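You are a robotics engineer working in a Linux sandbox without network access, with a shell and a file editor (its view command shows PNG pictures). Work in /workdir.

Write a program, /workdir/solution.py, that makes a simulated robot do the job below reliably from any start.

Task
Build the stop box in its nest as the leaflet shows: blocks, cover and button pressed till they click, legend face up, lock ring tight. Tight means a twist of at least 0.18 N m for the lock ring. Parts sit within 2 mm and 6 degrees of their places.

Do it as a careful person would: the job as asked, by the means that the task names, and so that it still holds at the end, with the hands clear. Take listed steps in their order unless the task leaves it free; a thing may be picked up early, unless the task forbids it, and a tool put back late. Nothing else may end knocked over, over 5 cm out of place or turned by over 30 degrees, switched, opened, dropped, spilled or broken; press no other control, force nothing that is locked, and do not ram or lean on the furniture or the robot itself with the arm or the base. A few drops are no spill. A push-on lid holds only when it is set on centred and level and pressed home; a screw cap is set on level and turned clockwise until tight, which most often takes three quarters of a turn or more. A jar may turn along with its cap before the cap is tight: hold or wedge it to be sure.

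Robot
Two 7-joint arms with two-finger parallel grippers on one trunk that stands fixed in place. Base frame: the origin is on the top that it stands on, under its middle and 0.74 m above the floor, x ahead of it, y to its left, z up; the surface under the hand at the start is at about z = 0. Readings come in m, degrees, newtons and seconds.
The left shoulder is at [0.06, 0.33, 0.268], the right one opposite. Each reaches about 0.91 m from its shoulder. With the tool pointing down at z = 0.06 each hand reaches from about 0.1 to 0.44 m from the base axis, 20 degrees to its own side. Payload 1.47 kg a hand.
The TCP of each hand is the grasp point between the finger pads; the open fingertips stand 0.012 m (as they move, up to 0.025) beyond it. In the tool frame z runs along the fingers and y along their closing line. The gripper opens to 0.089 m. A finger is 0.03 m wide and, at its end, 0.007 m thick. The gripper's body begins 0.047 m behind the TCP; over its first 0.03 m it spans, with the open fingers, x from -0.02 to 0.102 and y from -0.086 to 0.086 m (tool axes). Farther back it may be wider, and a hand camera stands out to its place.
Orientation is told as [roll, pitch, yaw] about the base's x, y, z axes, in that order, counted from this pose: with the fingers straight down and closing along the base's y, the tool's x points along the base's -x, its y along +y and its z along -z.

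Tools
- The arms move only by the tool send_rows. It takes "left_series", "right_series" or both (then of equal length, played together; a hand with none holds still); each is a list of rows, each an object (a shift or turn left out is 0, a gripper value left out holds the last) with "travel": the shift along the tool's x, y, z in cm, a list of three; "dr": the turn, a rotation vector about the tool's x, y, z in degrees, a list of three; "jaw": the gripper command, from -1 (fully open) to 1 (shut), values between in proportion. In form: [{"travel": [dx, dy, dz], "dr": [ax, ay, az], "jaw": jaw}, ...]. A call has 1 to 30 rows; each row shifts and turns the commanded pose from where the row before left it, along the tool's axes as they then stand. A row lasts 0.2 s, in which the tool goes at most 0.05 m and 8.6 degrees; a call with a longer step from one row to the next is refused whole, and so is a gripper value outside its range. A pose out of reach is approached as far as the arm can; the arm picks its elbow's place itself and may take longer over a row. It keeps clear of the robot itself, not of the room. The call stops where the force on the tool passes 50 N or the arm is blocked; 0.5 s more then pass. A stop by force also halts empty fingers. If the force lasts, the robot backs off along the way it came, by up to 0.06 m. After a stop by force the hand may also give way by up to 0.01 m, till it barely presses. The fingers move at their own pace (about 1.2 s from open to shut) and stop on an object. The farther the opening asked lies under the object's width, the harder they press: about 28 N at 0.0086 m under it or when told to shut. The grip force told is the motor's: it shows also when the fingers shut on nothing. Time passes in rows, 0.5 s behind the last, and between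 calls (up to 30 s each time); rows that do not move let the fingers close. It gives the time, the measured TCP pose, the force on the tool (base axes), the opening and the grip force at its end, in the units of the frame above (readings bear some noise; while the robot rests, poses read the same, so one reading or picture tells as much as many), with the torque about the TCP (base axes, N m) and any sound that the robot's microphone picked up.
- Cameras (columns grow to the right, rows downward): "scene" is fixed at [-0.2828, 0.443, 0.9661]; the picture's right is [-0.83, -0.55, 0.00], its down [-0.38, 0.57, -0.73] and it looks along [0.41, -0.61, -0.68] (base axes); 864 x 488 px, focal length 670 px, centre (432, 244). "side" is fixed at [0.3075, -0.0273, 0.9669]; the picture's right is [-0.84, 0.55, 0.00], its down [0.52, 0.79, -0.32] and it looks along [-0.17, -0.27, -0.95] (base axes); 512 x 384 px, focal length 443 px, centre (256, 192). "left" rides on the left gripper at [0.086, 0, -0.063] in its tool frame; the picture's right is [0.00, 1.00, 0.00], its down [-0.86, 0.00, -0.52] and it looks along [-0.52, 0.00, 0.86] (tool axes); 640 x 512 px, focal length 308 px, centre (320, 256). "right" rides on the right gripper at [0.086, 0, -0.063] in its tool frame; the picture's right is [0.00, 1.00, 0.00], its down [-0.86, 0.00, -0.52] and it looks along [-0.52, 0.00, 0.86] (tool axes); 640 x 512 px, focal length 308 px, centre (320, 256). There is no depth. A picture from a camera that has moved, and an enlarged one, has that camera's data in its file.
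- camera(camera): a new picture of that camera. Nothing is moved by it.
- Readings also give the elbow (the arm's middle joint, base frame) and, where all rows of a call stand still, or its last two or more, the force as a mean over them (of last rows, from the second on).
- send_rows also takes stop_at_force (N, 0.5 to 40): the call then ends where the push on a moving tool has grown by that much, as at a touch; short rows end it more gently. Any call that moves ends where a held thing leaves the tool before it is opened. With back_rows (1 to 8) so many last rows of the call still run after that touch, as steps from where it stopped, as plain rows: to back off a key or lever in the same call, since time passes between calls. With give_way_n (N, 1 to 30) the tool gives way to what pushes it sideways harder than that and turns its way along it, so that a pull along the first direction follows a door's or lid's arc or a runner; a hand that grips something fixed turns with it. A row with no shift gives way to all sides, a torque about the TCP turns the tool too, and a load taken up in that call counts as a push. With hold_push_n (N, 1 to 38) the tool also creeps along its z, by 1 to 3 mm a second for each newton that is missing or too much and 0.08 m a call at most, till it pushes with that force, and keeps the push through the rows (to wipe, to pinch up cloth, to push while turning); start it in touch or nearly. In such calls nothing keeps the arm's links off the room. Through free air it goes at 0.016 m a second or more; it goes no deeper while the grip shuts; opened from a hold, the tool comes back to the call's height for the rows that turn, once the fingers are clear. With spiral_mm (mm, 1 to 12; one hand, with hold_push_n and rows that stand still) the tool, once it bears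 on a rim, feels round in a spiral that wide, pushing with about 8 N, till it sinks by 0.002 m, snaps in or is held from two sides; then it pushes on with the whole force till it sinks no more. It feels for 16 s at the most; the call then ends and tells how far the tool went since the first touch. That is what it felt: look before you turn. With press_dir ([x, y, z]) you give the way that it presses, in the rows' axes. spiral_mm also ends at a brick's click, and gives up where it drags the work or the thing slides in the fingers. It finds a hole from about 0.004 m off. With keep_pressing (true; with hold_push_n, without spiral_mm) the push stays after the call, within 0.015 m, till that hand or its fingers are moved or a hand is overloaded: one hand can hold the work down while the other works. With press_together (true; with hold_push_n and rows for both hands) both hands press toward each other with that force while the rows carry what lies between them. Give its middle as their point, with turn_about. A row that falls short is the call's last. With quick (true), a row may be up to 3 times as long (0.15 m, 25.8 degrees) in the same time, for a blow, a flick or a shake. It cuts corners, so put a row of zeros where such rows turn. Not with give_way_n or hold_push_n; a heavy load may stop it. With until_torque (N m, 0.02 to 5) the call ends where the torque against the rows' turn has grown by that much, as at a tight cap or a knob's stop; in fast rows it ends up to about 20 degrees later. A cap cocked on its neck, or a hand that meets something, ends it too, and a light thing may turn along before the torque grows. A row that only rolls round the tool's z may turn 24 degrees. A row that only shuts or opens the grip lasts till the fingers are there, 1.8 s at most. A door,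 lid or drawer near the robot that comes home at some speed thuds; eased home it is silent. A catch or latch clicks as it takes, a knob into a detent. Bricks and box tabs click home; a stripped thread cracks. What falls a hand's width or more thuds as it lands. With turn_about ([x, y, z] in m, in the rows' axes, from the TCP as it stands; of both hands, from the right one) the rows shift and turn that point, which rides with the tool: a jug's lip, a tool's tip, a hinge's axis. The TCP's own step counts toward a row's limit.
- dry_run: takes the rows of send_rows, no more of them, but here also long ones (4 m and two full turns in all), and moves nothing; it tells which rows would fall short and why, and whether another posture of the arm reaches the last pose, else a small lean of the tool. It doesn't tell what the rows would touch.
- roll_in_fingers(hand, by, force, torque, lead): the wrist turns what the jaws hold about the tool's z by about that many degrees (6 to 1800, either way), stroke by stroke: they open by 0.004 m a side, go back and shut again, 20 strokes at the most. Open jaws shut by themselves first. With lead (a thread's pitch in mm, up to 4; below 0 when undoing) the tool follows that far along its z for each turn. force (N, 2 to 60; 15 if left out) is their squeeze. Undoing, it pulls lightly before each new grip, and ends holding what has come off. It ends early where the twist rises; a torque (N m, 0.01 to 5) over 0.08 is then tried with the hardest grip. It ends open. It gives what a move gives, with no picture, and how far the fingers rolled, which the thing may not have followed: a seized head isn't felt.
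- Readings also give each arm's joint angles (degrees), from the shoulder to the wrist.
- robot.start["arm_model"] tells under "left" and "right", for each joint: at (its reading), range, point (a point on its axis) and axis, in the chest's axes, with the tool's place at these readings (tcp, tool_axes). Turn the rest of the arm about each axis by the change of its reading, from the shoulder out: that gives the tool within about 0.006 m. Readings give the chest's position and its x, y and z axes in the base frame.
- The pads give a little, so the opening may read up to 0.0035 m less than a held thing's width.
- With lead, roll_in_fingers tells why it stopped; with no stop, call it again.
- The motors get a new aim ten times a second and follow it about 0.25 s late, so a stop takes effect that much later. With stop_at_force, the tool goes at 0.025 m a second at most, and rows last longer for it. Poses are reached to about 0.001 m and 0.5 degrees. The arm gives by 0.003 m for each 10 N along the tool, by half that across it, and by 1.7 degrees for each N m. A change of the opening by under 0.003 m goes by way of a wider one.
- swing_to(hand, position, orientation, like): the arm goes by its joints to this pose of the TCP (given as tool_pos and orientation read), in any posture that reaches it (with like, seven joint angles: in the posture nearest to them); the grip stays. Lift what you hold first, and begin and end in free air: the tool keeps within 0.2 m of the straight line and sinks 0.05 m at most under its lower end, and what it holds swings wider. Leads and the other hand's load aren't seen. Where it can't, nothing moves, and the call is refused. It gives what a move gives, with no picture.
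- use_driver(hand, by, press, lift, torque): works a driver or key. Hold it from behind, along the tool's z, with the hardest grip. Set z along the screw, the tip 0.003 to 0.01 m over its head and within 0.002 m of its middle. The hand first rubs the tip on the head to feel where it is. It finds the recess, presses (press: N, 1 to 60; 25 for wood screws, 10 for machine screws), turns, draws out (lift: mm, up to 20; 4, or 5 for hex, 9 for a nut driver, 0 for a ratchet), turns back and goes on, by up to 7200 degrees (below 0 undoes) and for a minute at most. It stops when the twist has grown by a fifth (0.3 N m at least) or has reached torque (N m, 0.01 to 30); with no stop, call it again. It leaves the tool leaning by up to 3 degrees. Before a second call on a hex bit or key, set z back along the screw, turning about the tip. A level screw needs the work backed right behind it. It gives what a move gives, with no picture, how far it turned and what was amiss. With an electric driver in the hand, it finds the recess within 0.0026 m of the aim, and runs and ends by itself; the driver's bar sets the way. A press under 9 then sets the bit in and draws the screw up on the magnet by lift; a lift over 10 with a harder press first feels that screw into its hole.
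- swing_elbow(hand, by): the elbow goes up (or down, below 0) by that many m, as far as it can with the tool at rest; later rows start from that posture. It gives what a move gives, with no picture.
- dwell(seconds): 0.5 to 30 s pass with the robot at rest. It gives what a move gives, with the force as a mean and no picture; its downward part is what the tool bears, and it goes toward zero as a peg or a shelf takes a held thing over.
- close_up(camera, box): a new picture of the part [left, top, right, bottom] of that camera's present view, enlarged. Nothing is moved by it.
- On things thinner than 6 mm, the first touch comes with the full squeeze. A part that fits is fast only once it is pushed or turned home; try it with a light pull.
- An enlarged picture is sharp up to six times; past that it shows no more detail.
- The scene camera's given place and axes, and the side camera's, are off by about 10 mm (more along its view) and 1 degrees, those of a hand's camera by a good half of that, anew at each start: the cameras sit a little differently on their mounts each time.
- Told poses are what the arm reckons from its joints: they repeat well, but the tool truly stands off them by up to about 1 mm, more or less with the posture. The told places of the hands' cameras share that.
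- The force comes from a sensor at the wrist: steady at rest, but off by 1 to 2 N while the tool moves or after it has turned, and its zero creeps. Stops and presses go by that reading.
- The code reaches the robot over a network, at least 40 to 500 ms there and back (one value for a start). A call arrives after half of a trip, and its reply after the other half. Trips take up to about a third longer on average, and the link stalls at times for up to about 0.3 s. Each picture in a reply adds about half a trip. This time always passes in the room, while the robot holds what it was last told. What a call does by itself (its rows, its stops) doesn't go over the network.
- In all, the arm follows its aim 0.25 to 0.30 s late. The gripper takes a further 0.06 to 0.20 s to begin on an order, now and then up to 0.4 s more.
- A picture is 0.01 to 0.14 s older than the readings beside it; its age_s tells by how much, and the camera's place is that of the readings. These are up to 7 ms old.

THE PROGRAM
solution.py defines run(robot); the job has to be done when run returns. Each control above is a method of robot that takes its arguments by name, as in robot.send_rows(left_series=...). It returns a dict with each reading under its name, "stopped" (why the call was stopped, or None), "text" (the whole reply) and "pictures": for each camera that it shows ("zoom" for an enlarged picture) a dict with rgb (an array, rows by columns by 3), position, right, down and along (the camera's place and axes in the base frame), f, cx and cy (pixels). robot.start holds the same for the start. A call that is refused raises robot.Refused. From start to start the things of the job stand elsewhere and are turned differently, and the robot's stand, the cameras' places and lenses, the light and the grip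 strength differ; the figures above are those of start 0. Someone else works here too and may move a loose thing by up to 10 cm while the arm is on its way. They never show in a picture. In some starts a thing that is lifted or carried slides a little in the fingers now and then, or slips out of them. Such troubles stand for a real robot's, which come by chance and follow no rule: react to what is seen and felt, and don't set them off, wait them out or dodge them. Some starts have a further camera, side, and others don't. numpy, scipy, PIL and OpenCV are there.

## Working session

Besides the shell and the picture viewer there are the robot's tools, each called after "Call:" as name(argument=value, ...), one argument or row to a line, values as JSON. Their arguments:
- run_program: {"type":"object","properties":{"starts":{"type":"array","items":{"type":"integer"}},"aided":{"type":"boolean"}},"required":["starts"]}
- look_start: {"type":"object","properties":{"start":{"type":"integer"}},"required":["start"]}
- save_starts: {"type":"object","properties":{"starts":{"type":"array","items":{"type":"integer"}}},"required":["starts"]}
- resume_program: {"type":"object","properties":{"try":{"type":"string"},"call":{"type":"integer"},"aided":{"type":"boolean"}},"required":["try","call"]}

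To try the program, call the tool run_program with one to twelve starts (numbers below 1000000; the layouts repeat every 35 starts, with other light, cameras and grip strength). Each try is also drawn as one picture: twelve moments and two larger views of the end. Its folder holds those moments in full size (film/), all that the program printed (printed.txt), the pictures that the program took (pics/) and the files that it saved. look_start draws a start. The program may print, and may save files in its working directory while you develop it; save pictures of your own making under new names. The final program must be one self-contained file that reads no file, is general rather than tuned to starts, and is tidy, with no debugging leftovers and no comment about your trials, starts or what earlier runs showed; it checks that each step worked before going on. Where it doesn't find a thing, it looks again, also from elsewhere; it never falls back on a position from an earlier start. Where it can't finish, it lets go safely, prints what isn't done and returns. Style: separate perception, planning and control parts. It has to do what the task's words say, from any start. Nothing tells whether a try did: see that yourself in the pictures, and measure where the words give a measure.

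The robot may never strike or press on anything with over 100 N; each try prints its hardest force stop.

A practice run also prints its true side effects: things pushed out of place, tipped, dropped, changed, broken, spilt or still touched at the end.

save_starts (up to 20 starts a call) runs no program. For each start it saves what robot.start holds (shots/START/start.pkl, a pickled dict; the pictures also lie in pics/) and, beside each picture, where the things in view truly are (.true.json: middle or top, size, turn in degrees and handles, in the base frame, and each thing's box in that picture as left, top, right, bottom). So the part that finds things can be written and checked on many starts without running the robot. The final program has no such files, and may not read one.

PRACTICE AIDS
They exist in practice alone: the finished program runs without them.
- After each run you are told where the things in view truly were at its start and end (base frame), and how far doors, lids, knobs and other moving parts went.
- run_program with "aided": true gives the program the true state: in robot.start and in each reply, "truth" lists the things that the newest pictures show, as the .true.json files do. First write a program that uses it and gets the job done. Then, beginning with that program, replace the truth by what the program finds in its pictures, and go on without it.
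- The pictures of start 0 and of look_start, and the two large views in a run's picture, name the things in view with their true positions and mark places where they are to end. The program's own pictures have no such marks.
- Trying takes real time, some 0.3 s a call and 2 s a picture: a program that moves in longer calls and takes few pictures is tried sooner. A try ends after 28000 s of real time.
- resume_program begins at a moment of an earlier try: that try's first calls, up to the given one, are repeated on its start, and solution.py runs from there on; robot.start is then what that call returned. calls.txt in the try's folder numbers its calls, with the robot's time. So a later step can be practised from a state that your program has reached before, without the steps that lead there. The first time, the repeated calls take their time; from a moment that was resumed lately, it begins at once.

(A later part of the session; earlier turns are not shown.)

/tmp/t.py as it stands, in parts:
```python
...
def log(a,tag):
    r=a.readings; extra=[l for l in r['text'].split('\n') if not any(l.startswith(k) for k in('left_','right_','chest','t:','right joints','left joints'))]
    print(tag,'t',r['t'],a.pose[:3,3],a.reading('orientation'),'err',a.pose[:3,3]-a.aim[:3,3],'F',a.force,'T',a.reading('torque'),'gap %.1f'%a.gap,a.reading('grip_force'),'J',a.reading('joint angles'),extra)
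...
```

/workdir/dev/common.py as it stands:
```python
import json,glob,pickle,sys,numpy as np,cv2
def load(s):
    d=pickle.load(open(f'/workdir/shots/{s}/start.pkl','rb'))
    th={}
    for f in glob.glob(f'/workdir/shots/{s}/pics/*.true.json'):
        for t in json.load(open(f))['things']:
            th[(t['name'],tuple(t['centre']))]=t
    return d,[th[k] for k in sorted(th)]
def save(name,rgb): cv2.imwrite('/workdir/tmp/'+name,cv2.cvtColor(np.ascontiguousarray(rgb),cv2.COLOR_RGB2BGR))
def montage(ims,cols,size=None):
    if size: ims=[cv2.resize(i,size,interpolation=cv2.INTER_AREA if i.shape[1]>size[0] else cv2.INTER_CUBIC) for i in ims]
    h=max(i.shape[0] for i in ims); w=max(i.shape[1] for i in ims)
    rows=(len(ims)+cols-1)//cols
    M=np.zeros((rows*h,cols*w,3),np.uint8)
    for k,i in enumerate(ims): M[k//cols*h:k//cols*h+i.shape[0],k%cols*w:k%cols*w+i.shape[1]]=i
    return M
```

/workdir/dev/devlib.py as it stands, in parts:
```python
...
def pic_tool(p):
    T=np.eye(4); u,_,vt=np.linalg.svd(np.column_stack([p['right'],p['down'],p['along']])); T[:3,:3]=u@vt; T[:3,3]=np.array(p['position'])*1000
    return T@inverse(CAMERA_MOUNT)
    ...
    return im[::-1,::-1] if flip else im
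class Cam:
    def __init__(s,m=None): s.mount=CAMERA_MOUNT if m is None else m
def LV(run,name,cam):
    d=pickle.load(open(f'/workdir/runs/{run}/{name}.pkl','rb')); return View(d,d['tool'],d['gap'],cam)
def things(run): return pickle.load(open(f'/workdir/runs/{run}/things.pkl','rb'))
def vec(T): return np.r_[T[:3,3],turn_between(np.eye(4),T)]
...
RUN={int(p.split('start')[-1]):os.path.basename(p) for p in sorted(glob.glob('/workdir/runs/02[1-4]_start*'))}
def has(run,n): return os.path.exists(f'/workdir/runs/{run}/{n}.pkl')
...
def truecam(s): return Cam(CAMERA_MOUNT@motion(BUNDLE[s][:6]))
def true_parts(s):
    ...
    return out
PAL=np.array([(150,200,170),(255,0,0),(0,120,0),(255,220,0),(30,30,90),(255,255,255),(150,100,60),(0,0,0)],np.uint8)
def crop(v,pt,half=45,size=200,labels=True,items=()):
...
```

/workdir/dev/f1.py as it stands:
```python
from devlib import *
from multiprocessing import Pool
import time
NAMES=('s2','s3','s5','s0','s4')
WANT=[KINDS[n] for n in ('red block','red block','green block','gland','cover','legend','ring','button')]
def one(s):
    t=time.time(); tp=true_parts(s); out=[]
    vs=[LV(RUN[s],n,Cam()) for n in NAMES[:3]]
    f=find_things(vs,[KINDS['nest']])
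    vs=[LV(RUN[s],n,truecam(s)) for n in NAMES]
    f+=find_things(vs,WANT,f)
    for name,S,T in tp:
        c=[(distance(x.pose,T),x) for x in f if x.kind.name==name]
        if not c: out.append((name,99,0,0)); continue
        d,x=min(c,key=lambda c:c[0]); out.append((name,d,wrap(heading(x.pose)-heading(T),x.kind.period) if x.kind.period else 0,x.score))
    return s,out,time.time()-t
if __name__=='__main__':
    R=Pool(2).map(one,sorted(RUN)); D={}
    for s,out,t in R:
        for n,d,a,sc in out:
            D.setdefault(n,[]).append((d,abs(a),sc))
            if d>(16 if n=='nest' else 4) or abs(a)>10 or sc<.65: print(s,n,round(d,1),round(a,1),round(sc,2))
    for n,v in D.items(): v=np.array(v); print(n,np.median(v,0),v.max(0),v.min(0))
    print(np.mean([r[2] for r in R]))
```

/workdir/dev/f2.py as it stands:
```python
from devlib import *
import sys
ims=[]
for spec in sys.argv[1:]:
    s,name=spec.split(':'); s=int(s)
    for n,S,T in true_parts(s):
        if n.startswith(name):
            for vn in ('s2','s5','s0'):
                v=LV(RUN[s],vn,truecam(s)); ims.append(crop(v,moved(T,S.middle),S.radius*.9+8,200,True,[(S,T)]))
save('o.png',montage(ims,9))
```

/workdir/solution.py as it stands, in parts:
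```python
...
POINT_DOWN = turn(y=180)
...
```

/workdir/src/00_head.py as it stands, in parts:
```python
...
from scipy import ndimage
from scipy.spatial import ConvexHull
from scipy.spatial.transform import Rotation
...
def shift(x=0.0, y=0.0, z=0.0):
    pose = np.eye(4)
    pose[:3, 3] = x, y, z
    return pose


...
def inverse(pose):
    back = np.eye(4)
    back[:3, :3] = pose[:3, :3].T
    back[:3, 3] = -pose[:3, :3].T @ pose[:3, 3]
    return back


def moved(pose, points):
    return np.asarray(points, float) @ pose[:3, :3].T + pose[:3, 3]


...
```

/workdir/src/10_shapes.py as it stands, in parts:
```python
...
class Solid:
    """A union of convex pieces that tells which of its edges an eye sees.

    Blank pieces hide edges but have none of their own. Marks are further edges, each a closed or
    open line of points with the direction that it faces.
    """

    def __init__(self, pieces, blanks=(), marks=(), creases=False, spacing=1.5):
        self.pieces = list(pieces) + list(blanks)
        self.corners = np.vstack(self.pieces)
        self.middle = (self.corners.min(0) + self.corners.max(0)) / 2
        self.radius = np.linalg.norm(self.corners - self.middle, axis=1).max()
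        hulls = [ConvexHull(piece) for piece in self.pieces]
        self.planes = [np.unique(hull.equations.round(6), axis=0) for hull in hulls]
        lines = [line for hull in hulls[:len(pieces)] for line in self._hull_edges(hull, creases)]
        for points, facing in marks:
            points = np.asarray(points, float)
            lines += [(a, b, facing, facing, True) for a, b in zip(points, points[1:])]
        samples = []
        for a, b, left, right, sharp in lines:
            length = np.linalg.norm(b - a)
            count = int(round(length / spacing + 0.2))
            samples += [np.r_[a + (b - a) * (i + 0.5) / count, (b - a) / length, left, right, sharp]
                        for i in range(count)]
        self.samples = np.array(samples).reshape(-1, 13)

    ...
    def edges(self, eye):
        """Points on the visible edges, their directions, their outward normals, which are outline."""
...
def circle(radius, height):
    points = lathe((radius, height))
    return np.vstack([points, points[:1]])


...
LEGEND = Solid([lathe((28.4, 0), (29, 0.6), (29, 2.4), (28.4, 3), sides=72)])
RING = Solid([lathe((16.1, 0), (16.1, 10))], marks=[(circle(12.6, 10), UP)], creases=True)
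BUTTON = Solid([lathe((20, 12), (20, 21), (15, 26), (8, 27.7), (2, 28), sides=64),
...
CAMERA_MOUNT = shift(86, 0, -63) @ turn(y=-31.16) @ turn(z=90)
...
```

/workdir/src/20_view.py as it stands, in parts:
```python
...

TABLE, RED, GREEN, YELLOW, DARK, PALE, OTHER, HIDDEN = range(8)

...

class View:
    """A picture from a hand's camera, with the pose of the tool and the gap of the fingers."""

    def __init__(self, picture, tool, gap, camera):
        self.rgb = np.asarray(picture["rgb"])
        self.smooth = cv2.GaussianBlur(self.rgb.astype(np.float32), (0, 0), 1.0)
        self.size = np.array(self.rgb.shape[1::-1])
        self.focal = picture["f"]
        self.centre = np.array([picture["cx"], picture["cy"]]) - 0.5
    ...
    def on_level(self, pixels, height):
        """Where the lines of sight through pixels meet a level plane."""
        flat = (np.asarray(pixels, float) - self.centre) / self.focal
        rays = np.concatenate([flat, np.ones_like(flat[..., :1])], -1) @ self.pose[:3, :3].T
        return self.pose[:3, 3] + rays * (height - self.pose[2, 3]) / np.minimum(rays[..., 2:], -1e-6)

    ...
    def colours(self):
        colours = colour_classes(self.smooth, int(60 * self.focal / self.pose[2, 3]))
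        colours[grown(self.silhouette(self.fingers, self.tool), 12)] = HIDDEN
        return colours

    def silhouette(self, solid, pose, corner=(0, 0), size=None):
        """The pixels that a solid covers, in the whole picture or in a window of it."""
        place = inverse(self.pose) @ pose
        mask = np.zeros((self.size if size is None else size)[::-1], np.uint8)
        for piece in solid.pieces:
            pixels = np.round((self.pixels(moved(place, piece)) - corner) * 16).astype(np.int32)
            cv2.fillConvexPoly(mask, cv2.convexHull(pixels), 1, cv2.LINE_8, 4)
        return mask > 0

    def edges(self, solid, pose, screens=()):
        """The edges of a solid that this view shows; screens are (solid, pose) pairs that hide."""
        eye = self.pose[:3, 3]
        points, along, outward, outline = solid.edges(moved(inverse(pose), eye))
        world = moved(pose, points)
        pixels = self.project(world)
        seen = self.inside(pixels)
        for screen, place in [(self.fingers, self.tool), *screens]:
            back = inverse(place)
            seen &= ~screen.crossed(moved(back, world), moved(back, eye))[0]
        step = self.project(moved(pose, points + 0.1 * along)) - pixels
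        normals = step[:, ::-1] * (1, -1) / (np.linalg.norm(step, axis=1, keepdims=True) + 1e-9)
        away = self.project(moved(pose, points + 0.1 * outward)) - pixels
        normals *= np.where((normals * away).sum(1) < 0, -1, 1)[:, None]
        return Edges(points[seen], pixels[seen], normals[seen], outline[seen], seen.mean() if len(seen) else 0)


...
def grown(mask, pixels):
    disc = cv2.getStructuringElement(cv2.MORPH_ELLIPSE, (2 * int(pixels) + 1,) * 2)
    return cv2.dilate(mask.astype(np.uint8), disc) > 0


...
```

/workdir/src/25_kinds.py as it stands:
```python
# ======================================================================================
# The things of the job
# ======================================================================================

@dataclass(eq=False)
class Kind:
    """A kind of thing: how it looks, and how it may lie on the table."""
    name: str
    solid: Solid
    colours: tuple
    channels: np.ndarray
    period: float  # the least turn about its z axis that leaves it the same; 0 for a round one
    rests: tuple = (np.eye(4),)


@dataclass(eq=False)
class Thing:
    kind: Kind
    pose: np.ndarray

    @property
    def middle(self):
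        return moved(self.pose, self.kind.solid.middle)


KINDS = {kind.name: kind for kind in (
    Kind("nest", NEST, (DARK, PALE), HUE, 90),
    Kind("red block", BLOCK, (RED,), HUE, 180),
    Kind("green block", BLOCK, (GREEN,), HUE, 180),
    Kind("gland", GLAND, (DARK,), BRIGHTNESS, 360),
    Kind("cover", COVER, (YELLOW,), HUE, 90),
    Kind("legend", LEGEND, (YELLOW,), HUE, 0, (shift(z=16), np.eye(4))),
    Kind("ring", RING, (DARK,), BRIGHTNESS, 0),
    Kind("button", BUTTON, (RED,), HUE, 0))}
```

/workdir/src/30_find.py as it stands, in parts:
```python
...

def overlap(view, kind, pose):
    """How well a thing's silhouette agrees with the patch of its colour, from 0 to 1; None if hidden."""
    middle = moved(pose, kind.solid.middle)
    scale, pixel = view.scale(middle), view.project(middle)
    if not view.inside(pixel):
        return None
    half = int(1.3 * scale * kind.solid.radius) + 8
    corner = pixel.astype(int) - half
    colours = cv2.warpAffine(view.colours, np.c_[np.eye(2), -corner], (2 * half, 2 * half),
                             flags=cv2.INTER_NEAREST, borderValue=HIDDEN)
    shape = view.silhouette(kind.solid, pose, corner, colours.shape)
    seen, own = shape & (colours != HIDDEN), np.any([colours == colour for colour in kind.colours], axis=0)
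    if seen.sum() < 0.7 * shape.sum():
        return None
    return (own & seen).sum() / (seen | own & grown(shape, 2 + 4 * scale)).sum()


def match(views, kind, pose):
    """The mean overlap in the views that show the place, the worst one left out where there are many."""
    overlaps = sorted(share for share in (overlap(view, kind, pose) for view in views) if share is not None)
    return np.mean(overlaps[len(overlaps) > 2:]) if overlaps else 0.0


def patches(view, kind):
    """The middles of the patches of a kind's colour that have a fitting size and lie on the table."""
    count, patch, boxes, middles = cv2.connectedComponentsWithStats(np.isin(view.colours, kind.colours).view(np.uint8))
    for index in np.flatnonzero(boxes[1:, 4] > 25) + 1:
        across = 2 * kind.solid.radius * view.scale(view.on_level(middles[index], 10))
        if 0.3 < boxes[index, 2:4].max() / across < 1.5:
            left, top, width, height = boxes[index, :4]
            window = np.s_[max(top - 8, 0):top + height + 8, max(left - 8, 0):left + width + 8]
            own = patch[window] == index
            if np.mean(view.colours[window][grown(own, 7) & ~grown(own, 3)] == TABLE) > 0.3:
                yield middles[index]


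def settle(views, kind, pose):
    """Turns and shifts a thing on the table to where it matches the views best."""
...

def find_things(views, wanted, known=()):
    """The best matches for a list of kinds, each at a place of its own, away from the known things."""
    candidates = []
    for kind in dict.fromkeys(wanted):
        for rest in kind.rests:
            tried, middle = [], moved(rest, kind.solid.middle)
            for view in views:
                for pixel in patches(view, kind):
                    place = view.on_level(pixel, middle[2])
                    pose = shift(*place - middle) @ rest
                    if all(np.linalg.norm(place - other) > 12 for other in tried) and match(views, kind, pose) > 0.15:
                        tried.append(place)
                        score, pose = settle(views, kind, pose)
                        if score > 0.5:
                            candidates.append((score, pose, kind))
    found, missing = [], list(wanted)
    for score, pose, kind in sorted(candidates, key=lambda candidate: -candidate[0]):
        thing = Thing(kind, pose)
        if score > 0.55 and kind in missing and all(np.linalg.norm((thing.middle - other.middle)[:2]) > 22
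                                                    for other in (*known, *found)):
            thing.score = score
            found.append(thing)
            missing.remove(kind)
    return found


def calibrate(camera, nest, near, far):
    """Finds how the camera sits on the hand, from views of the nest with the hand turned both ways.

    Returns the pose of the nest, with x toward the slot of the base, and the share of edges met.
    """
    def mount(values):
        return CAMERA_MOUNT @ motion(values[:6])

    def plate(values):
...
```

View /workdir/tmp/o.png

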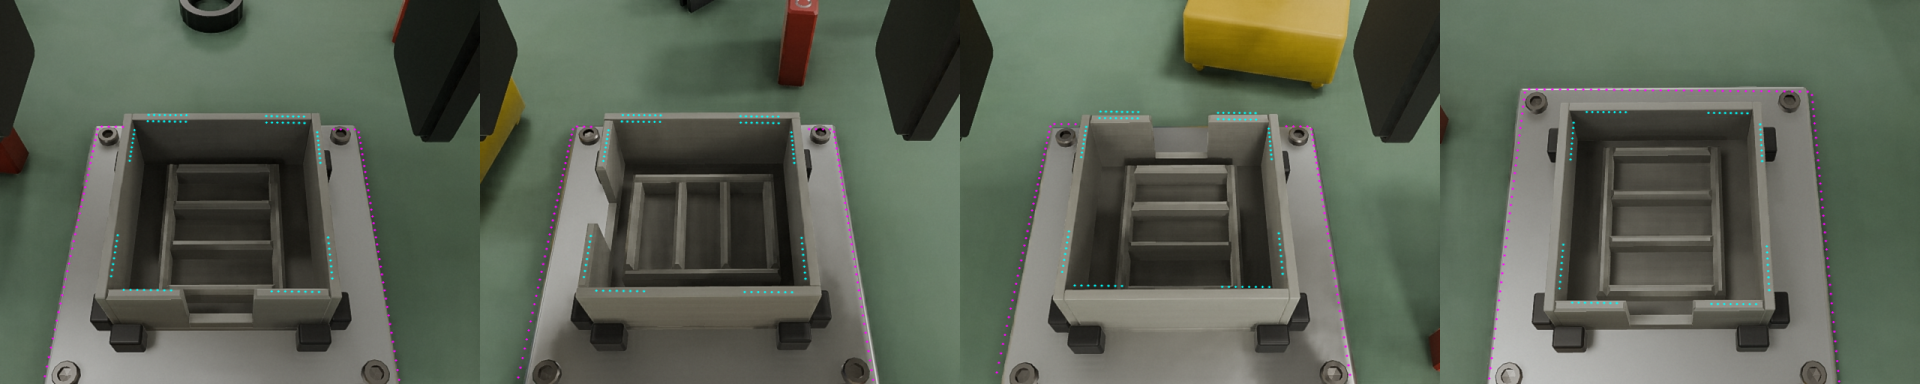

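```bash
cd /workdir/dev; cat > c9.py <<'E'
from devlib import *
for s in range(0,35,3):
    d,_=load(s); side='right'; p=d['pictures'][side]
    T=shift(*np.multiply(d[side+'_tool_pos'],1000)); T[:3,:3]=Rotation.from_euler('xyz',d[side+'_orientation'],degrees=True).as_matrix(); T=T@POINT_DOWN
    print(s,vec(inverse(T)@pic_tool(p)),p['f'],p['cx'],p['cy'],p.get('age_s'),list(p))
for s in sorted(RUN):
    N=[p for p in true_parts(s) if p[0]=='nest'][0][2]
    print(s,*[(LV(RUN[s],n,Cam()).tool[:2,3]-N[:2,3]).round(1) for n in ('n4','n0','n1','n2') if has(RUN[s],n)],end=' | ')
    if s%2: print()
E
python3 c9.py; ls ../runs/023_start20/pics | head -40 | tr '\n' ' '; cat ../runs/023_start20/pics/*_right.json | head -30
```

```text
0 [-0.5  -0.35 -0.09  0.02  0.    0.  ] 308.0 320.0 256.0 0.068 ['position', 'right', 'down', 'along', 'f', 'cx', 'cy', 'age_s', 'rgb']
3 [ 0.7  -1.02 -0.07  0.04 -0.01  0.05] 308.0 320.0 256.0 0.094 ['position', 'right', 'down', 'along', 'f', 'cx', 'cy', 'age_s', 'rgb']
6 [-0.15 -0.75  0.24  0.02  0.23  0.02] 308.0 320.0 256.0 0.03 ['position', 'right', 'down', 'along', 'f', 'cx', 'cy', 'age_s', 'rgb']
9 [ 0.58 -0.75 -0.32  0.01  0.09 -0.04] 308.0 320.0 256.0 0.031 ['position', 'right', 'down', 'along', 'f', 'cx', 'cy', 'age_s', 'rgb']
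12 [ 1.19  0.61 -0.38  0.02  0.08 -0.02] 308.0 320.0 256.0 0.087 ['position', 'right', 'down', 'along', 'f', 'cx', 'cy', 'age_s', 'rgb']
15 [-0.07  0.56 -0.36  0.07  0.03  0.04] 308.0 320.0 256.0 0.023 ['position', 'right', 'down', 'along', 'f', 'cx', 'cy', 'age_s', 'rgb']
18 [-0.36  0.79 -0.08 -0.03  0.05  0.03] 308.0 320.0 256.0 0.025 ['position', 'right', 'down', 'along', 'f', 'cx', 'cy', 'age_s', 'rgb']
21 [-0.06  0.36 -0.21  0.04  0.03 -0.01] 308.0 320.0 256.0 0.024 ['position', 'right', 'down', 'along', 'f', 'cx', 'cy', 'age_s', 'rgb']
24 [-0.4   0.63  0.17 -0.02  0.18 -0.07] 308.0 320.0 256.0 0.098 ['position', 'right', 'down', 'along', 'f', 'cx', 'cy', 'age_s', 'rgb']
27 [ 0.54 -0.72 -0.31 -0.04  0.12  0.04] 308.0 320.0 256.0 0.028 ['position', 'right', 'down', 'along', 'f', 'cx', 'cy', 'age_s', 'rgb']
30 [ 1.37 -0.25 -0.05 -0.   -0.03 -0.05] 308.0 320.0 256.0 0.042 ['position', 'right', 'down', 'along', 'f', 'cx', 'cy', 'age_s', 'rgb']
33 [-0.43 -0.75 -0.11 -0.01 -0.04  0.1 ] 308.0 320.0 256.0 0.106 ['position', 'right', 'down', 'along', 'f', 'cx', 'cy', 'age_s', 'rgb']
0 [-0.2 -0.3] [-0.4 -0.1] [-0.3  0.6] | 1 [-0.3 -0.6] [-0.8  0.1] [-0.4 -0.1] [-0.4  0.3] | 
2 [ 0.1 -0.2] [-0.2  0.2] [ 0.6 -0.1] [0.5 0.6] | 3 [ 0.3 -0.2] [ 0.  -0.6] [ 0.5 -0.2] [0.3 0.3] | 
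4 [0.3 0.4] [0.4 0.3] [-0.3  0.4] [-0.7  1.3] | 5 [-0.3 -0.1] [-0.2  0.2] [-0.1  0.7] [0.1 0.3] | 
6 [0.3 0.5] [-0.1 -0. ] [-0.4  0.2] [-0.1  0.5] | 7 [-0.5 -0.2] [-0.4  0.3] [0.3 0. ] [-0.3  0.6] | 
8 [ 0.1 -0.3] [ 0.4 -0.3] [0.2 0.2] [0.7 0.5] | 9 [-0.1 -0.1] [0.1 0.3] [0.3 0.7] [-0.1 -0.2] | 
10 [-0.2 -0.4] [0.  0.1] [ 0.2 -0.3] [-0.3 -0.2] | 11 [-0.3 -0.5] [ 0.  -0.3] [-0.4  0.6] [-1.2  0.4] | 
12 [ 0.1 -0.7] [ 0.3 -0.6] [0.1 0.2] [-0.3  0.2] | 13 [-0.2 -0.2] [-0.4 -0.3] [0.3 0.5] [-0.1  0.1] | 
14 [ 0.  -0.4] [-0.3  0.8] [-0.2  0.7] | 15 [ 0.4 -0.2] [-0.4 -0.6] [ 0.4 -0.2] [0.5 0.1] | 
16 [ 0.2 -0.3] [ 0.3 -0.7] [ 0.5 -0.1] [-0.2  0.1] | 17 [-0.  -0.6] [-0.2 -0.1] [-0.5  0.2] [-0.9 -0.1] | 
18 [-0.2 -0.1] [-0.7  0.8] [-0.3  1.1] [-0.1  0.6] | 19 [ 0.  -0.2] [-0.4 -0.1] [-0.6  0.4] [-0.5  0.1] | 
20 [-2.5 -2.9] [-1.3 -2.1] [1.3 1.3] [-1.1  3.7] | 21 [-0.8 -0.1] [-0.2 -0.1] [-0.6  0.4] [-0.1  0.5] | 
22 [ 0.2 -0.3] [ 0.9 -0.1] [0.3 0.3] [0.7 0.1] | 23 [-0.7  0.1] [ 0.2 -0.1] [ 0.2 -0.1] [0.1 0.5] | 
24 [-0.4 -0.7] [ 0.3 -0.6] [-0.1 -0.4] [-0.2  0.2] | 25 [ 0.7 -1. ] [0.3 0. ] [0.9 0. ] [0.2 0.1] | 
26 [-0.3 -1.1] [-0.6 -0.2] [-0.4  0.8] [-0.4  0.9] | 27 [ 0.1 -0.5] [0.6 0. ] [-0.2  0.4] | 
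28 [ 0.5 -0.9] [-0.  -0.2] [0.4 0. ] [-0.2 -0.2] | 29 [-0.   0.8] [-0.2  0.7] [-0.5  1.1] [-0.3  1.1] | 
30 [-0.6 -0.7] [-0.2 -0.2] [0.1 0.8] [0.  0.7] | 31 [ 0.3 -0.3] [0.4 0. ] [-0.   0.5] | 
32 [-0.4 -0.7] [-0.3 -0. ] [-0.4  0.4] [-0.   0.2] | 33 [-0.1 -0.8] [-0.3  0.2] [-0.4 -0.4] [-0.4  0.4] | 
34 [ 0.2 -0. ] [0.4 0.1] [0.2 0.8] [0.5 0.6] | 000_left.json 000_left.png 000_right.json 000_right.png 000_scene.json 000_scene.png 000_side.json 000_side.png 003_left.json 003_left.png 006_left.json 006_left.png 007_zoom.json 007_zoom.png 009_zoom.json 009_zoom.png 012_right.json 012_right.png 014_right.json 014_right.png 016_right.json 016_right.png 019_right.json 019_right.png 021_right.json 021_right.png 024_right.json 024_right.png 026_zoom.json 026_zoom.png 029_zoom.json 029_zoom.png 031_zoom.json 031_zoom.png 033_zoom.json 033_zoom.png 038_zoom.json 038_zoom.png 043_zoom.json 043_zoom.png {"position": [0.2839, -0.5314, 0.4168], "right": [-0.0005, 1.0, 0.0014], "down": [0.856, -0.0003, 0.517], "along": [0.517, 0.0014, -0.856], "f": 308.0, "cx": 320.0, "cy": 256.0, "age_s": 0.026}{"position": [0.3734, -0.4134, 0.458], "right": [-0.1748, -0.9846, -0.0014], "down": [-0.9297, 0.1646, 0.3295], "along": [-0.3242, 0.0589, -0.9441], "f": 308.0, "cx": 320.0, "cy": 256.0, "age_s": 0.036}{"position": [0.4238, -0.5508, 0.4414], "right": [-0.3426, -0.9396, -0.0001], "down": [-0.8049, 0.2935, 0.5157], "along": [-0.4845, 0.1767, -0.8568], "f": 308.0, "cx": 320.0, "cy": 256.0, "age_s": 0.041}{"position": [0.45, -0.2299, 0.4418], "right": [0.0003, -1.0, -0.0009], "down": [-0.8564, -0.0006, 0.5162], "along": [-0.5162, 0.0007, -0.8564], "f": 308.0, "cx": 320.0, "cy": 256.0, "age_s": 0.037}{"position": [0.4245, 0.0883, 0.4412], "right": [0.3383, -0.9411, -0.0021], "down": [-0.8052, -0.2905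, 0.517], "along": [-0.4871, -0.1732, -0.856], "f": 308.0, "cx": 320.0, "cy": 256.0, "age_s": 0.018}{"position": [0.2229, 0.1795, 0.4674], "right": [0.9403, -0.3402, -0.0032], "down": [-0.3324, -0.9207, 0.2047], "along": [-0.0726, -0.1914, -0.9788], "f": 308.0, "cx": 320.0, "cy": 256.0, "age_s": 0.036}{"position": [0.2966, -0.1051, 0.4675], "right": [0.7105, -0.7037, 0.0001], "down": [-0.6877, -0.6945, 0.2114], "along": [-0.1487, -0.1504, -0.9774], "f": 308.0, "cx": 320.0, "cy": 256.0, "age_s": 0.027}
```

```bash
cd /workdir; grep -h -o "drift.*" runs/0*/printed.txt | head -30 | tr '\n' ' '; cat dev/mnt2.py | head -30; cd dev; cat > c9.py <<'E'
from devlib import *
for s in range(35):
    d,_=load(s); o=[]
    for side in ('right','left'):
        p=d['pictures'][side]
        T=shift(*np.multiply(d[side+'_tool_pos'],1000)); T[:3,:3]=Rotation.from_euler('xyz',d[side+'_orientation'],degrees=True).as_matrix(); T=T@POINT_DOWN
        x=vec(inverse(T)@pic_tool(p)); o.append(x)
    if np.abs(o)[:,:3].max()>1.5 or np.abs(o)[:,3:].max()>.25: print(s,*o)
E
python3 c9.py
```

```text
drift [-0.82  0.61 -0.11] drift [-0.34  0.7   0.12] drift [-0.79  0.75 -0.18] drift [-0.52  0.6  -0.16] drift [-0.42  0.69  0.18] drift [-0.67  0.59 -0.31] drift [-0.76  0.71  0.13] drift [-0.59  0.1   0.07] drift [-0.39  0.13 -0.15] drift [-0.6   0.25 -0.34] drift [-0.62  0.75 -0.29] drift [-0.41  0.58 -0.16] drift [-0.4   0.71  0.14] drift [-0.36  0.53 -0.18] drift [-0.61  0.43  0.2 ] drift [-0.58  0.78 -0.26] from common import *; from lib0 import rot
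import re
from scipy.spatial.transform import Rotation as Rot
np.set_printoptions(precision=2,suppress=True)
mv=[]
for l in open('/workdir/runs/005_start0/printed.txt'):
    m=re.match(r'move right .* -> \[(.*?)\] \[(.*?)\]',l)
    if m: mv.append((np.array(m[1].split(),float),rot(np.array(m[2].split(','),float)),m[2]))
a=np.radians(31.16); Rm=np.column_stack([[0,1,0],[-np.cos(a),0,-np.sin(a)],[-np.sin(a),0,np.cos(a)]])
for f in sorted(glob.glob('/workdir/runs/005_start0/*.pkl')):
    p=pickle.load(open(f,'rb')); A=np.column_stack([p['right'],p['down'],p['along']])
    c=[(np.linalg.norm(R.T@(p['position']-q)-[.086,0,-.063]),-i) for i,(q,R,_) in enumerate(mv)]
    i=-min(c)[1]; q,R,o=mv[i]
    print(f[-12:],o,R.T@(p['position']-q)*1000,np.degrees(Rot.from_matrix(R.T@A@Rm.T).as_rotvec()), 'world', (p['position']-q-R@[.086,0,-.063])*1000)
20 [ 2.43 -0.47  1.54 -0.08  0.03 -0.03] [-0.09 -0.36 -0.66 -0.11 -0.   -0.01]
```

```bash
cd /workdir; python3 - <<'E'
p='src/00_head.py'; s=open(p).read()
s=s.replace('from scipy.spatial import ConvexHull','from scipy.optimize import linear_sum_assignment\nfrom scipy.spatial import ConvexHull')
open(p,'w').write(s)
p='src/20_view.py'; s=open(p).read()
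a=s.index('TABLE, RED'); b=s.index('class View')
s=s[:a]+'''TABLE, RED, GREEN, YELLOW, GREY, WHITE, SHADE, OTHER, HIDDEN = range(9)


class Camera:
    """What has been learnt of a hand's camera: how it sits on the hand, and the table's colour in it."""

    def __init__(self):
        self.mount = CAMERA_MOUNT
        self.calibrated = False
        self.tints = np.zeros((26, 50))

    def colour_classes(self, picture, shadow_width):
        """Names each pixel's colour, relative to the green table: that undoes a cast, and wide shadows."""
        red, bright, blue = np.moveaxis(np.log(picture + 8), 2, 0)
        red, blue = red - bright, blue - bright
        counts, reds, blues = np.histogram2d(red[::3, ::3].ravel(), blue[::3, ::3].ravel(), self.tints.shape,
                                             ((-0.35, -0.09), (-0.45, 0.05)))
        self.tints += ndimage.gaussian_filter(counts, 2)
        row, column = np.unravel_index(self.tints.argmax(), counts.shape)
        red, blue = red - reds[row:row + 2].mean(), blue - blues[column:column + 2].mean()
        table = np.hypot(red, blue) < 0.11
        weight = table + 0.002
        bright -= ndimage.uniform_filter(bright * weight, shadow_width) / ndimage.uniform_filter(weight, shadow_width)
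        grey = np.hypot(red - 0.15, blue - 0.13) < 0.1
        tests = {RED: red > 0.42, GREEN: (red + blue < -0.17) & (np.maximum(red, blue) < -0.04),
                 YELLOW: (red > 0.14) & (blue < np.minimum(0.03, 0.3 * bright - 0.03)),
                 WHITE: grey & (bright > 0.2), GREY: grey, SHADE: table & (bright < -0.3), TABLE: table}
        return np.select(list(tests.values()), list(tests), OTHER).astype(np.uint8)


'''+s[b:]
s=s.replace("colours = colour_classes(","colours = self.camera.colour_classes(")
open(p,'w').write(s)
p='src/25_kinds.py'; s=open(p).read()
s=s.replace('(DARK, PALE)','(GREY, WHITE)').replace('GLAND, (DARK,)','GLAND, (GREY,)').replace('RING, (DARK,)','RING, (GREY, SHADE)')
open(p,'w').write(s)
p='src/30_find.py'; s=open(p).read()
a=s.index('def match('); b=s.index('def patches')
s=s[:a]+'''def match(views, kind, pose):
    """The mean overlap in the views that show the place. Of several views two must; one may disagree."""
    overlaps = sorted(share for share in (overlap(view, kind, pose) for view in views) if share is not None)
    overlaps = overlaps[len(overlaps) > 2:]
    return sum(overlaps) / max(len(overlaps), min(len(views), 2))


'''+s[b:]
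a=s.index('def find_things('); b=s.index('def calibrate')
s=s[:a]+'''def candidates(views, kind):
    """Each place where a thing of this kind may lie, with its match."""
    for rest in kind.rests:
        tried, middle = [], moved(rest, kind.solid.middle)
        for view in views:
            for pixel in patches(view, kind):
                place = view.on_level(pixel, middle[2])
                pose = shift(*place - middle) @ rest
                if all(np.linalg.norm(place - other) > 12 for other in tried) and match(views, kind, pose) > 0.15:
                    tried.append(place)
                    score, pose = settle(views, kind, pose)
                    if score > LEAST_MATCH:
                        yield score, Thing(kind, pose)


def find_things(views, wanted, known=()):
    """The best matches for a list of kinds, each at a place of its own, away from the known things."""
    def together(first, second):
        return np.linalg.norm((first.middle - second.middle)[:2]) < 22

    places = []
    for score, thing in sorted((pair for kind in dict.fromkeys(wanted) for pair in candidates(views, kind)),
                               key=lambda pair: -pair[0]):
        if not any(together(thing, other) for other in known):
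            place = next((place for place in places if any(together(thing, other) for _, other in place.values())), {})
            if not place:
                places.append(place)
            thing.score = score
            place.setdefault(thing.kind, (score, thing))
    scores = np.array([[place.get(kind, [0])[0] for place in places] for kind in wanted])
    return [places[column][wanted[row]][1] for row, column in zip(*linear_sum_assignment(-scores ** 2))
            if scores[row, column]]


'''+s[b:]
s=s.replace('def overlap(','LEAST_MATCH = 0.52\n\n\ndef overlap(').replace("view.colours[window][grown(own, 7) & ~grown(own, 3)] == TABLE)","np.isin(view.colours[window][grown(own, 7) & ~grown(own, 3)], (TABLE, SHADE)))")
open(p,'w').write(s)
p='dev/devlib.py'; s=open(p).read()
s=s.replace('''class Cam:
    def __init__(s,m=None): s.mount=CAMERA_MOUNT if m is None else m''','''class Cam(Camera):
    def __init__(s,m=None): Camera.__init__(s); s.mount=CAMERA_MOUNT if m is None else m''')
s=s.replace("(30,30,90),(255,255,255),(150,100,60)","(60,60,200),(255,255,255),(30,70,70),(150,100,60)")
open(p,'w').write(s)
E
cd dev; sed -i 's/vs=\[LV(RUN\[s\],n,Cam()) for n in NAMES\[:3\]\]/cam=Cam(); vs=[LV(RUN[s],n,cam) for n in NAMES[:3]]/; s/vs=\[LV(RUN\[s\],n,truecam(s)) for n in NAMES\]/cam.mount=truecam(s).mount; vs=[LV(RUN[s],n,cam) for n in NAMES]/; s/d>(16 if n==.nest. else 4)/d>(16 if n=="nest" else 7)/' f1.py; sed -i "s/NAMES=.*/NAMES=('s2','s3','s5','s0','s4','s1')/" f1.py; export OMP_NUM_THREADS=1; python3 f1.py
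```

```text
0 gland 229.9 127.0 0.67
0 ring 196.1 0 0.74
1 gland 677.9 -141.0 0.6
1 cover 17.0 1.0 0.68
1 ring 264.4 0 0.75
2 gland 262.2 10.0 0.66
2 ring 345.1 0 0.8
3 gland 263.7 97.0 0.62
3 ring 189.4 0 0.7
4 gland 747.3 76.0 0.6
4 ring 151.2 0 0.73
5 gland 432.3 87.0 0.64
5 ring 340.6 0 0.75
5 nest 881.6 0.0 0.86
6 gland 442.9 -42.0 0.62
6 ring 176.8 0 0.73
7 gland 606.9 -7.0 0.67
7 red block 2.2 -12.0 0.76
8 gland 628.3 43.0 0.61
8 ring 406.5 0 0.77
8 nest 291.3 0.0 0.78
9 gland 158.9 119.0 0.65
9 ring 429.8 0 0.78
9 nest 293.0 15.0 0.78
10 gland 537.4 108.0 0.63
10 legend 439.3 0 0.67
10 cover 305.3 -10.0 0.59
10 ring 205.8 0 0.7
10 red block 0.5 14.0 0.73
13 gland 871.8 -62.0 0.65
13 ring 161.6 0 0.76
15 gland 637.8 124.0 0.58
15 ring 96.3 0 0.74
16 gland 59.3 96.0 0.6
16 ring 146.8 0 0.69
17 gland 283.8 -2.0 0.54
17 ring 448.7 0 0.76
18 gland 4.1 6.0 0.6
18 green block 7.7 -1.0 0.69
19 gland 423.4 -86.0 0.6
19 ring 235.7 0 0.77
19 nest 574.8 18.0 0.74
20 gland 188.7 63.0 0.56
20 nest 569.5 6.0 0.83
21 gland 385.0 -24.0 0.63
21 ring 270.1 0 0.74
22 gland 554.7 -74.0 0.65
22 ring 187.2 0 0.72
23 gland 5.2 -21.0 0.59
23 ring 3.5 0 0.65
23 nest 234.5 -3.0 0.8
24 gland 4.4 20.0 0.55
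24 nest 565.7 3.0 0.81
25 gland 106.8 -12.0 0.65
25 ring 494.5 0 0.76
26 gland 489.7 -21.0 0.55
26 ring 221.9 0 0.69
27 gland 521.8 -86.0 0.58
27 ring 79.8 0 0.72
27 red block 6.3 15.0 0.86
28 gland 394.9 0.0 0.54
28 ring 331.8 0 0.77
29 gland 446.9 148.0 0.65
29 ring 398.1 0 0.74
30 gland 372.1 -120.0 0.67
30 ring 254.6 0 0.77
30 nest 873.2 0.0 0.85
31 gland 239.0 133.0 0.6
31 legend 16.4 0 0.69
31 ring 63.7 0 0.75
32 gland 2.2 4.0 0.61
33 gland 18.7 -178.0 0.6
34 gland 266.7 -76.0 0.64
34 ring 366.0 0 0.75
34 nest 286.9 0.0 0.75
gland [283.76  63.     0.62] [871.84 178.     0.73] [2.21 0.   0.54]
legend [1.46 0.   0.83] [439.32   0.     0.86] [0.52 0.   0.67]
cover [1.47 1.   0.89] [305.26  10.     0.92] [0.08 0.   0.59]
ring [187.22   0.     0.76] [494.5    0.     0.81] [0.56 0.   0.65]
button [1.27 0.   0.93] [6.56 0.   0.97] [0.32 0.   0.85]
red block [1.39 3.   0.82] [ 6.34 15.    0.89] [0.22 0.   0.67]
green block [1.64 2.   0.82] [7.65 8.   0.89] [0.51 0.   0.69]
nest [6.93 0.   0.85] [881.61  18.     0.94] [1.37 0.   0.67]
3.2979997975485666
```

```bash
cd /workdir/dev; python3 f2.py 0:gland 2:gland 28:gland 0:ring 2:ring 28:ring 5:nest 9:nest 10:cover
```

```text
(no output)
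```

View /workdir/tmp/o.png

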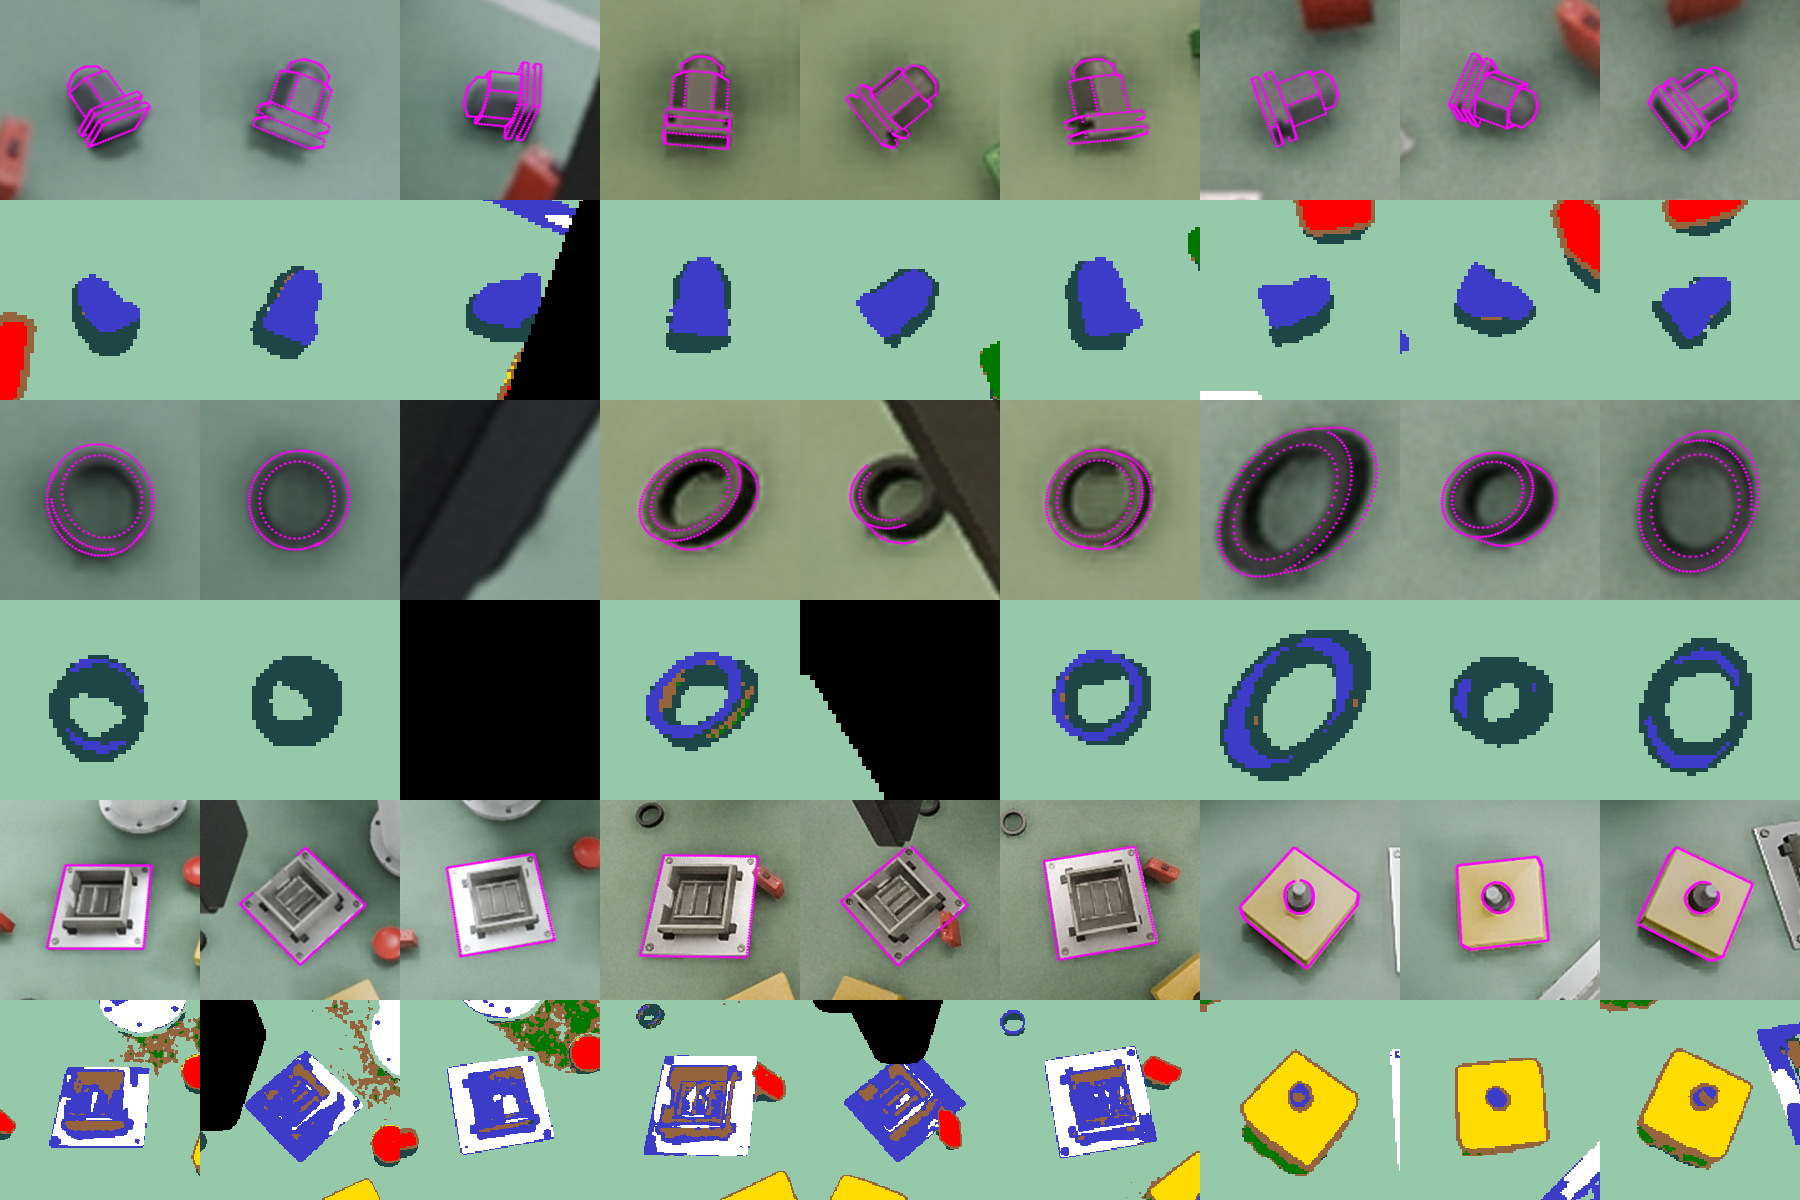

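```bash
cd /workdir; python3 - <<'E'
p='src/10_shapes.py'; s=open(p).read()
s=s.replace("with the direction that it faces.","with the direction that it faces. A bore is given by its two rims.").replace("marks=(), creases","marks=(), bore=(), creases").replace("        self.corners = np.vstack(self.pieces)\n","        self.bore = bore\n        self.corners = np.vstack(self.pieces)\n")
s=s.replace("UP)], creases=True)","UP)],\n             bore=(circle(10, 0), circle(10, 10)), creases=True)")
open(p,'w').write(s)
p='src/20_view.py'; s=open(p).read()
a=s.index('        table = np.hypot(red, blue) < 0.11'); b=s.index('        return np.select')
s=s[:a]+'''        weight = (np.abs(red + blue + 0.1) < 0.22) * (np.abs(red - blue) < 0.1) + 0.002
        red, bright, blue = (layer - ndimage.uniform_filter(layer * weight, shadow_width)
                             / ndimage.uniform_filter(weight, shadow_width) for layer in (red, bright, blue))
        pale, warm = red + blue, red - blue
        grey = (np.abs(pale - 0.33) < 0.21) & (np.abs(warm - 0.05) < 0.2)
        table = (np.abs(pale) < 0.2) & (np.abs(warm) < 0.14)
        tests = {RED: (red > 0.42) & (pale > 0), GREEN: (pale < -0.16) & (np.maximum(red, blue) < -0.04),
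                 YELLOW: (red > 0.14) & (blue < np.minimum(0.03, 0.3 * bright - 0.03)),
                 WHITE: grey & (bright > 0.2), GREY: grey, SHADE: table & (bright < -0.3), TABLE: table}
'''+s[b:]
a=s.index("        mask = np.zeros((self.size if size"); b=s.index('    def edges(self, solid, pose, screens')
s=s[:a]+'''
        def filled(*pieces):
            mask = np.zeros((self.size if size is None else size)[::-1], np.uint8)
            for piece in pieces:
                pixels = np.round((self.pixels(moved(place, piece)) - corner) * 16).astype(np.int32)
                cv2.fillConvexPoly(mask, cv2.convexHull(pixels), 1, cv2.LINE_8, 4)
            return mask > 0

        mask = filled(*solid.pieces)
        return mask & ~(filled(solid.bore[0]) & filled(solid.bore[1])) if solid.bore else mask

'''+s[b:]
open(p,'w').write(s)
p='src/25_kinds.py'; s=open(p).read()
s=s.replace('GLAND, (GREY,)','GLAND, (GREY, SHADE)')
open(p,'w').write(s)
p='src/30_find.py'; s=open(p).read()
s=s.replace("half = int(1.3 * scale * kind.solid.radius) + 8","half = int(1.5 * scale * kind.solid.radius) + 5").replace("grown(shape, 2 + 4 * scale)","grown(shape, 2 + 0.25 * half)")
open(p,'w').write(s)
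E
cd dev; export OMP_NUM_THREADS=1; python3 f1.py
```

```text
0 gland 13.8 -161.0 0.69
0 ring 1.5 0 0.63
1 cover 17.0 -2.0 0.63
2 gland 19.1 160.0 0.76
3 gland 19.3 -158.0 0.72
3 nest 6.0 0.0 0.6
4 ring 2.2 0 0.63
6 gland 18.6 -168.0 0.75
8 gland 15.6 169.0 0.76
10 legend 99 0 0
10 ring 0.8 0 0.59
10 red block 1.1 11.0 0.73
10 nest 4.8 0.0 0.56
12 gland 17.1 -153.0 0.75
17 gland 17.4 154.0 0.74
18 gland 17.4 -147.0 0.76
18 green block 7.8 2.0 0.64
20 gland 20.0 165.0 0.7
20 ring 7.5 0 0.59
21 gland 20.3 -156.0 0.75
23 ring 2.4 0 0.63
24 gland 19.5 -172.0 0.73
25 gland 18.1 153.0 0.74
26 gland 14.6 -165.0 0.73
27 red block 6.2 15.0 0.85
30 red block 4.2 -12.0 0.78
31 gland 16.9 151.0 0.68
31 legend 99 0 0
31 ring 2.1 0 0.6
31 red block 1.3 0.0 0.65
gland [3.6  4.   0.81] [ 20.33 172.     0.9 ] [0.48 0.   0.68]
legend [1.45 0.   0.82] [99.    0.    0.85] [0.35 0.   0.  ]
cover [1.56 1.   0.88] [16.98  2.    0.91] [0.15 0.   0.63]
ring [1.92 0.   0.7 ] [7.54 0.   0.82] [0.39 0.   0.59]
button [1.18 0.   0.94] [6.62 0.   0.97] [0.05 0.   0.85]
red block [1.31 2.   0.83] [ 6.17 15.    0.91] [0.22 0.   0.65]
green block [1.29 1.   0.86] [7.77 9.   0.91] [0.26 0.   0.64]
nest [6.31 0.   0.84] [12.22  0.    0.9 ] [0.86 0.   0.56]
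9.572285379682269
```

```bash
cd /workdir/dev; cat > f3.py <<'E'
from devlib import *
import sys
ims=[]
for s in map(int,sys.argv[1].split(',')):
    cam=truecam(s)
    for n in sys.argv[2].split(','):
        v=LV(RUN[s],n,cam); im=v.rgb.copy()
        ims.append(im[::-1,::-1]); ims.append(PAL[v.colours][::-1,::-1])
save('o.png',montage(ims,int(sys.argv[3]),(480,384)))
E
python3 f3.py 10,31,3 s2,s3 4
```

```text
(no output)
```

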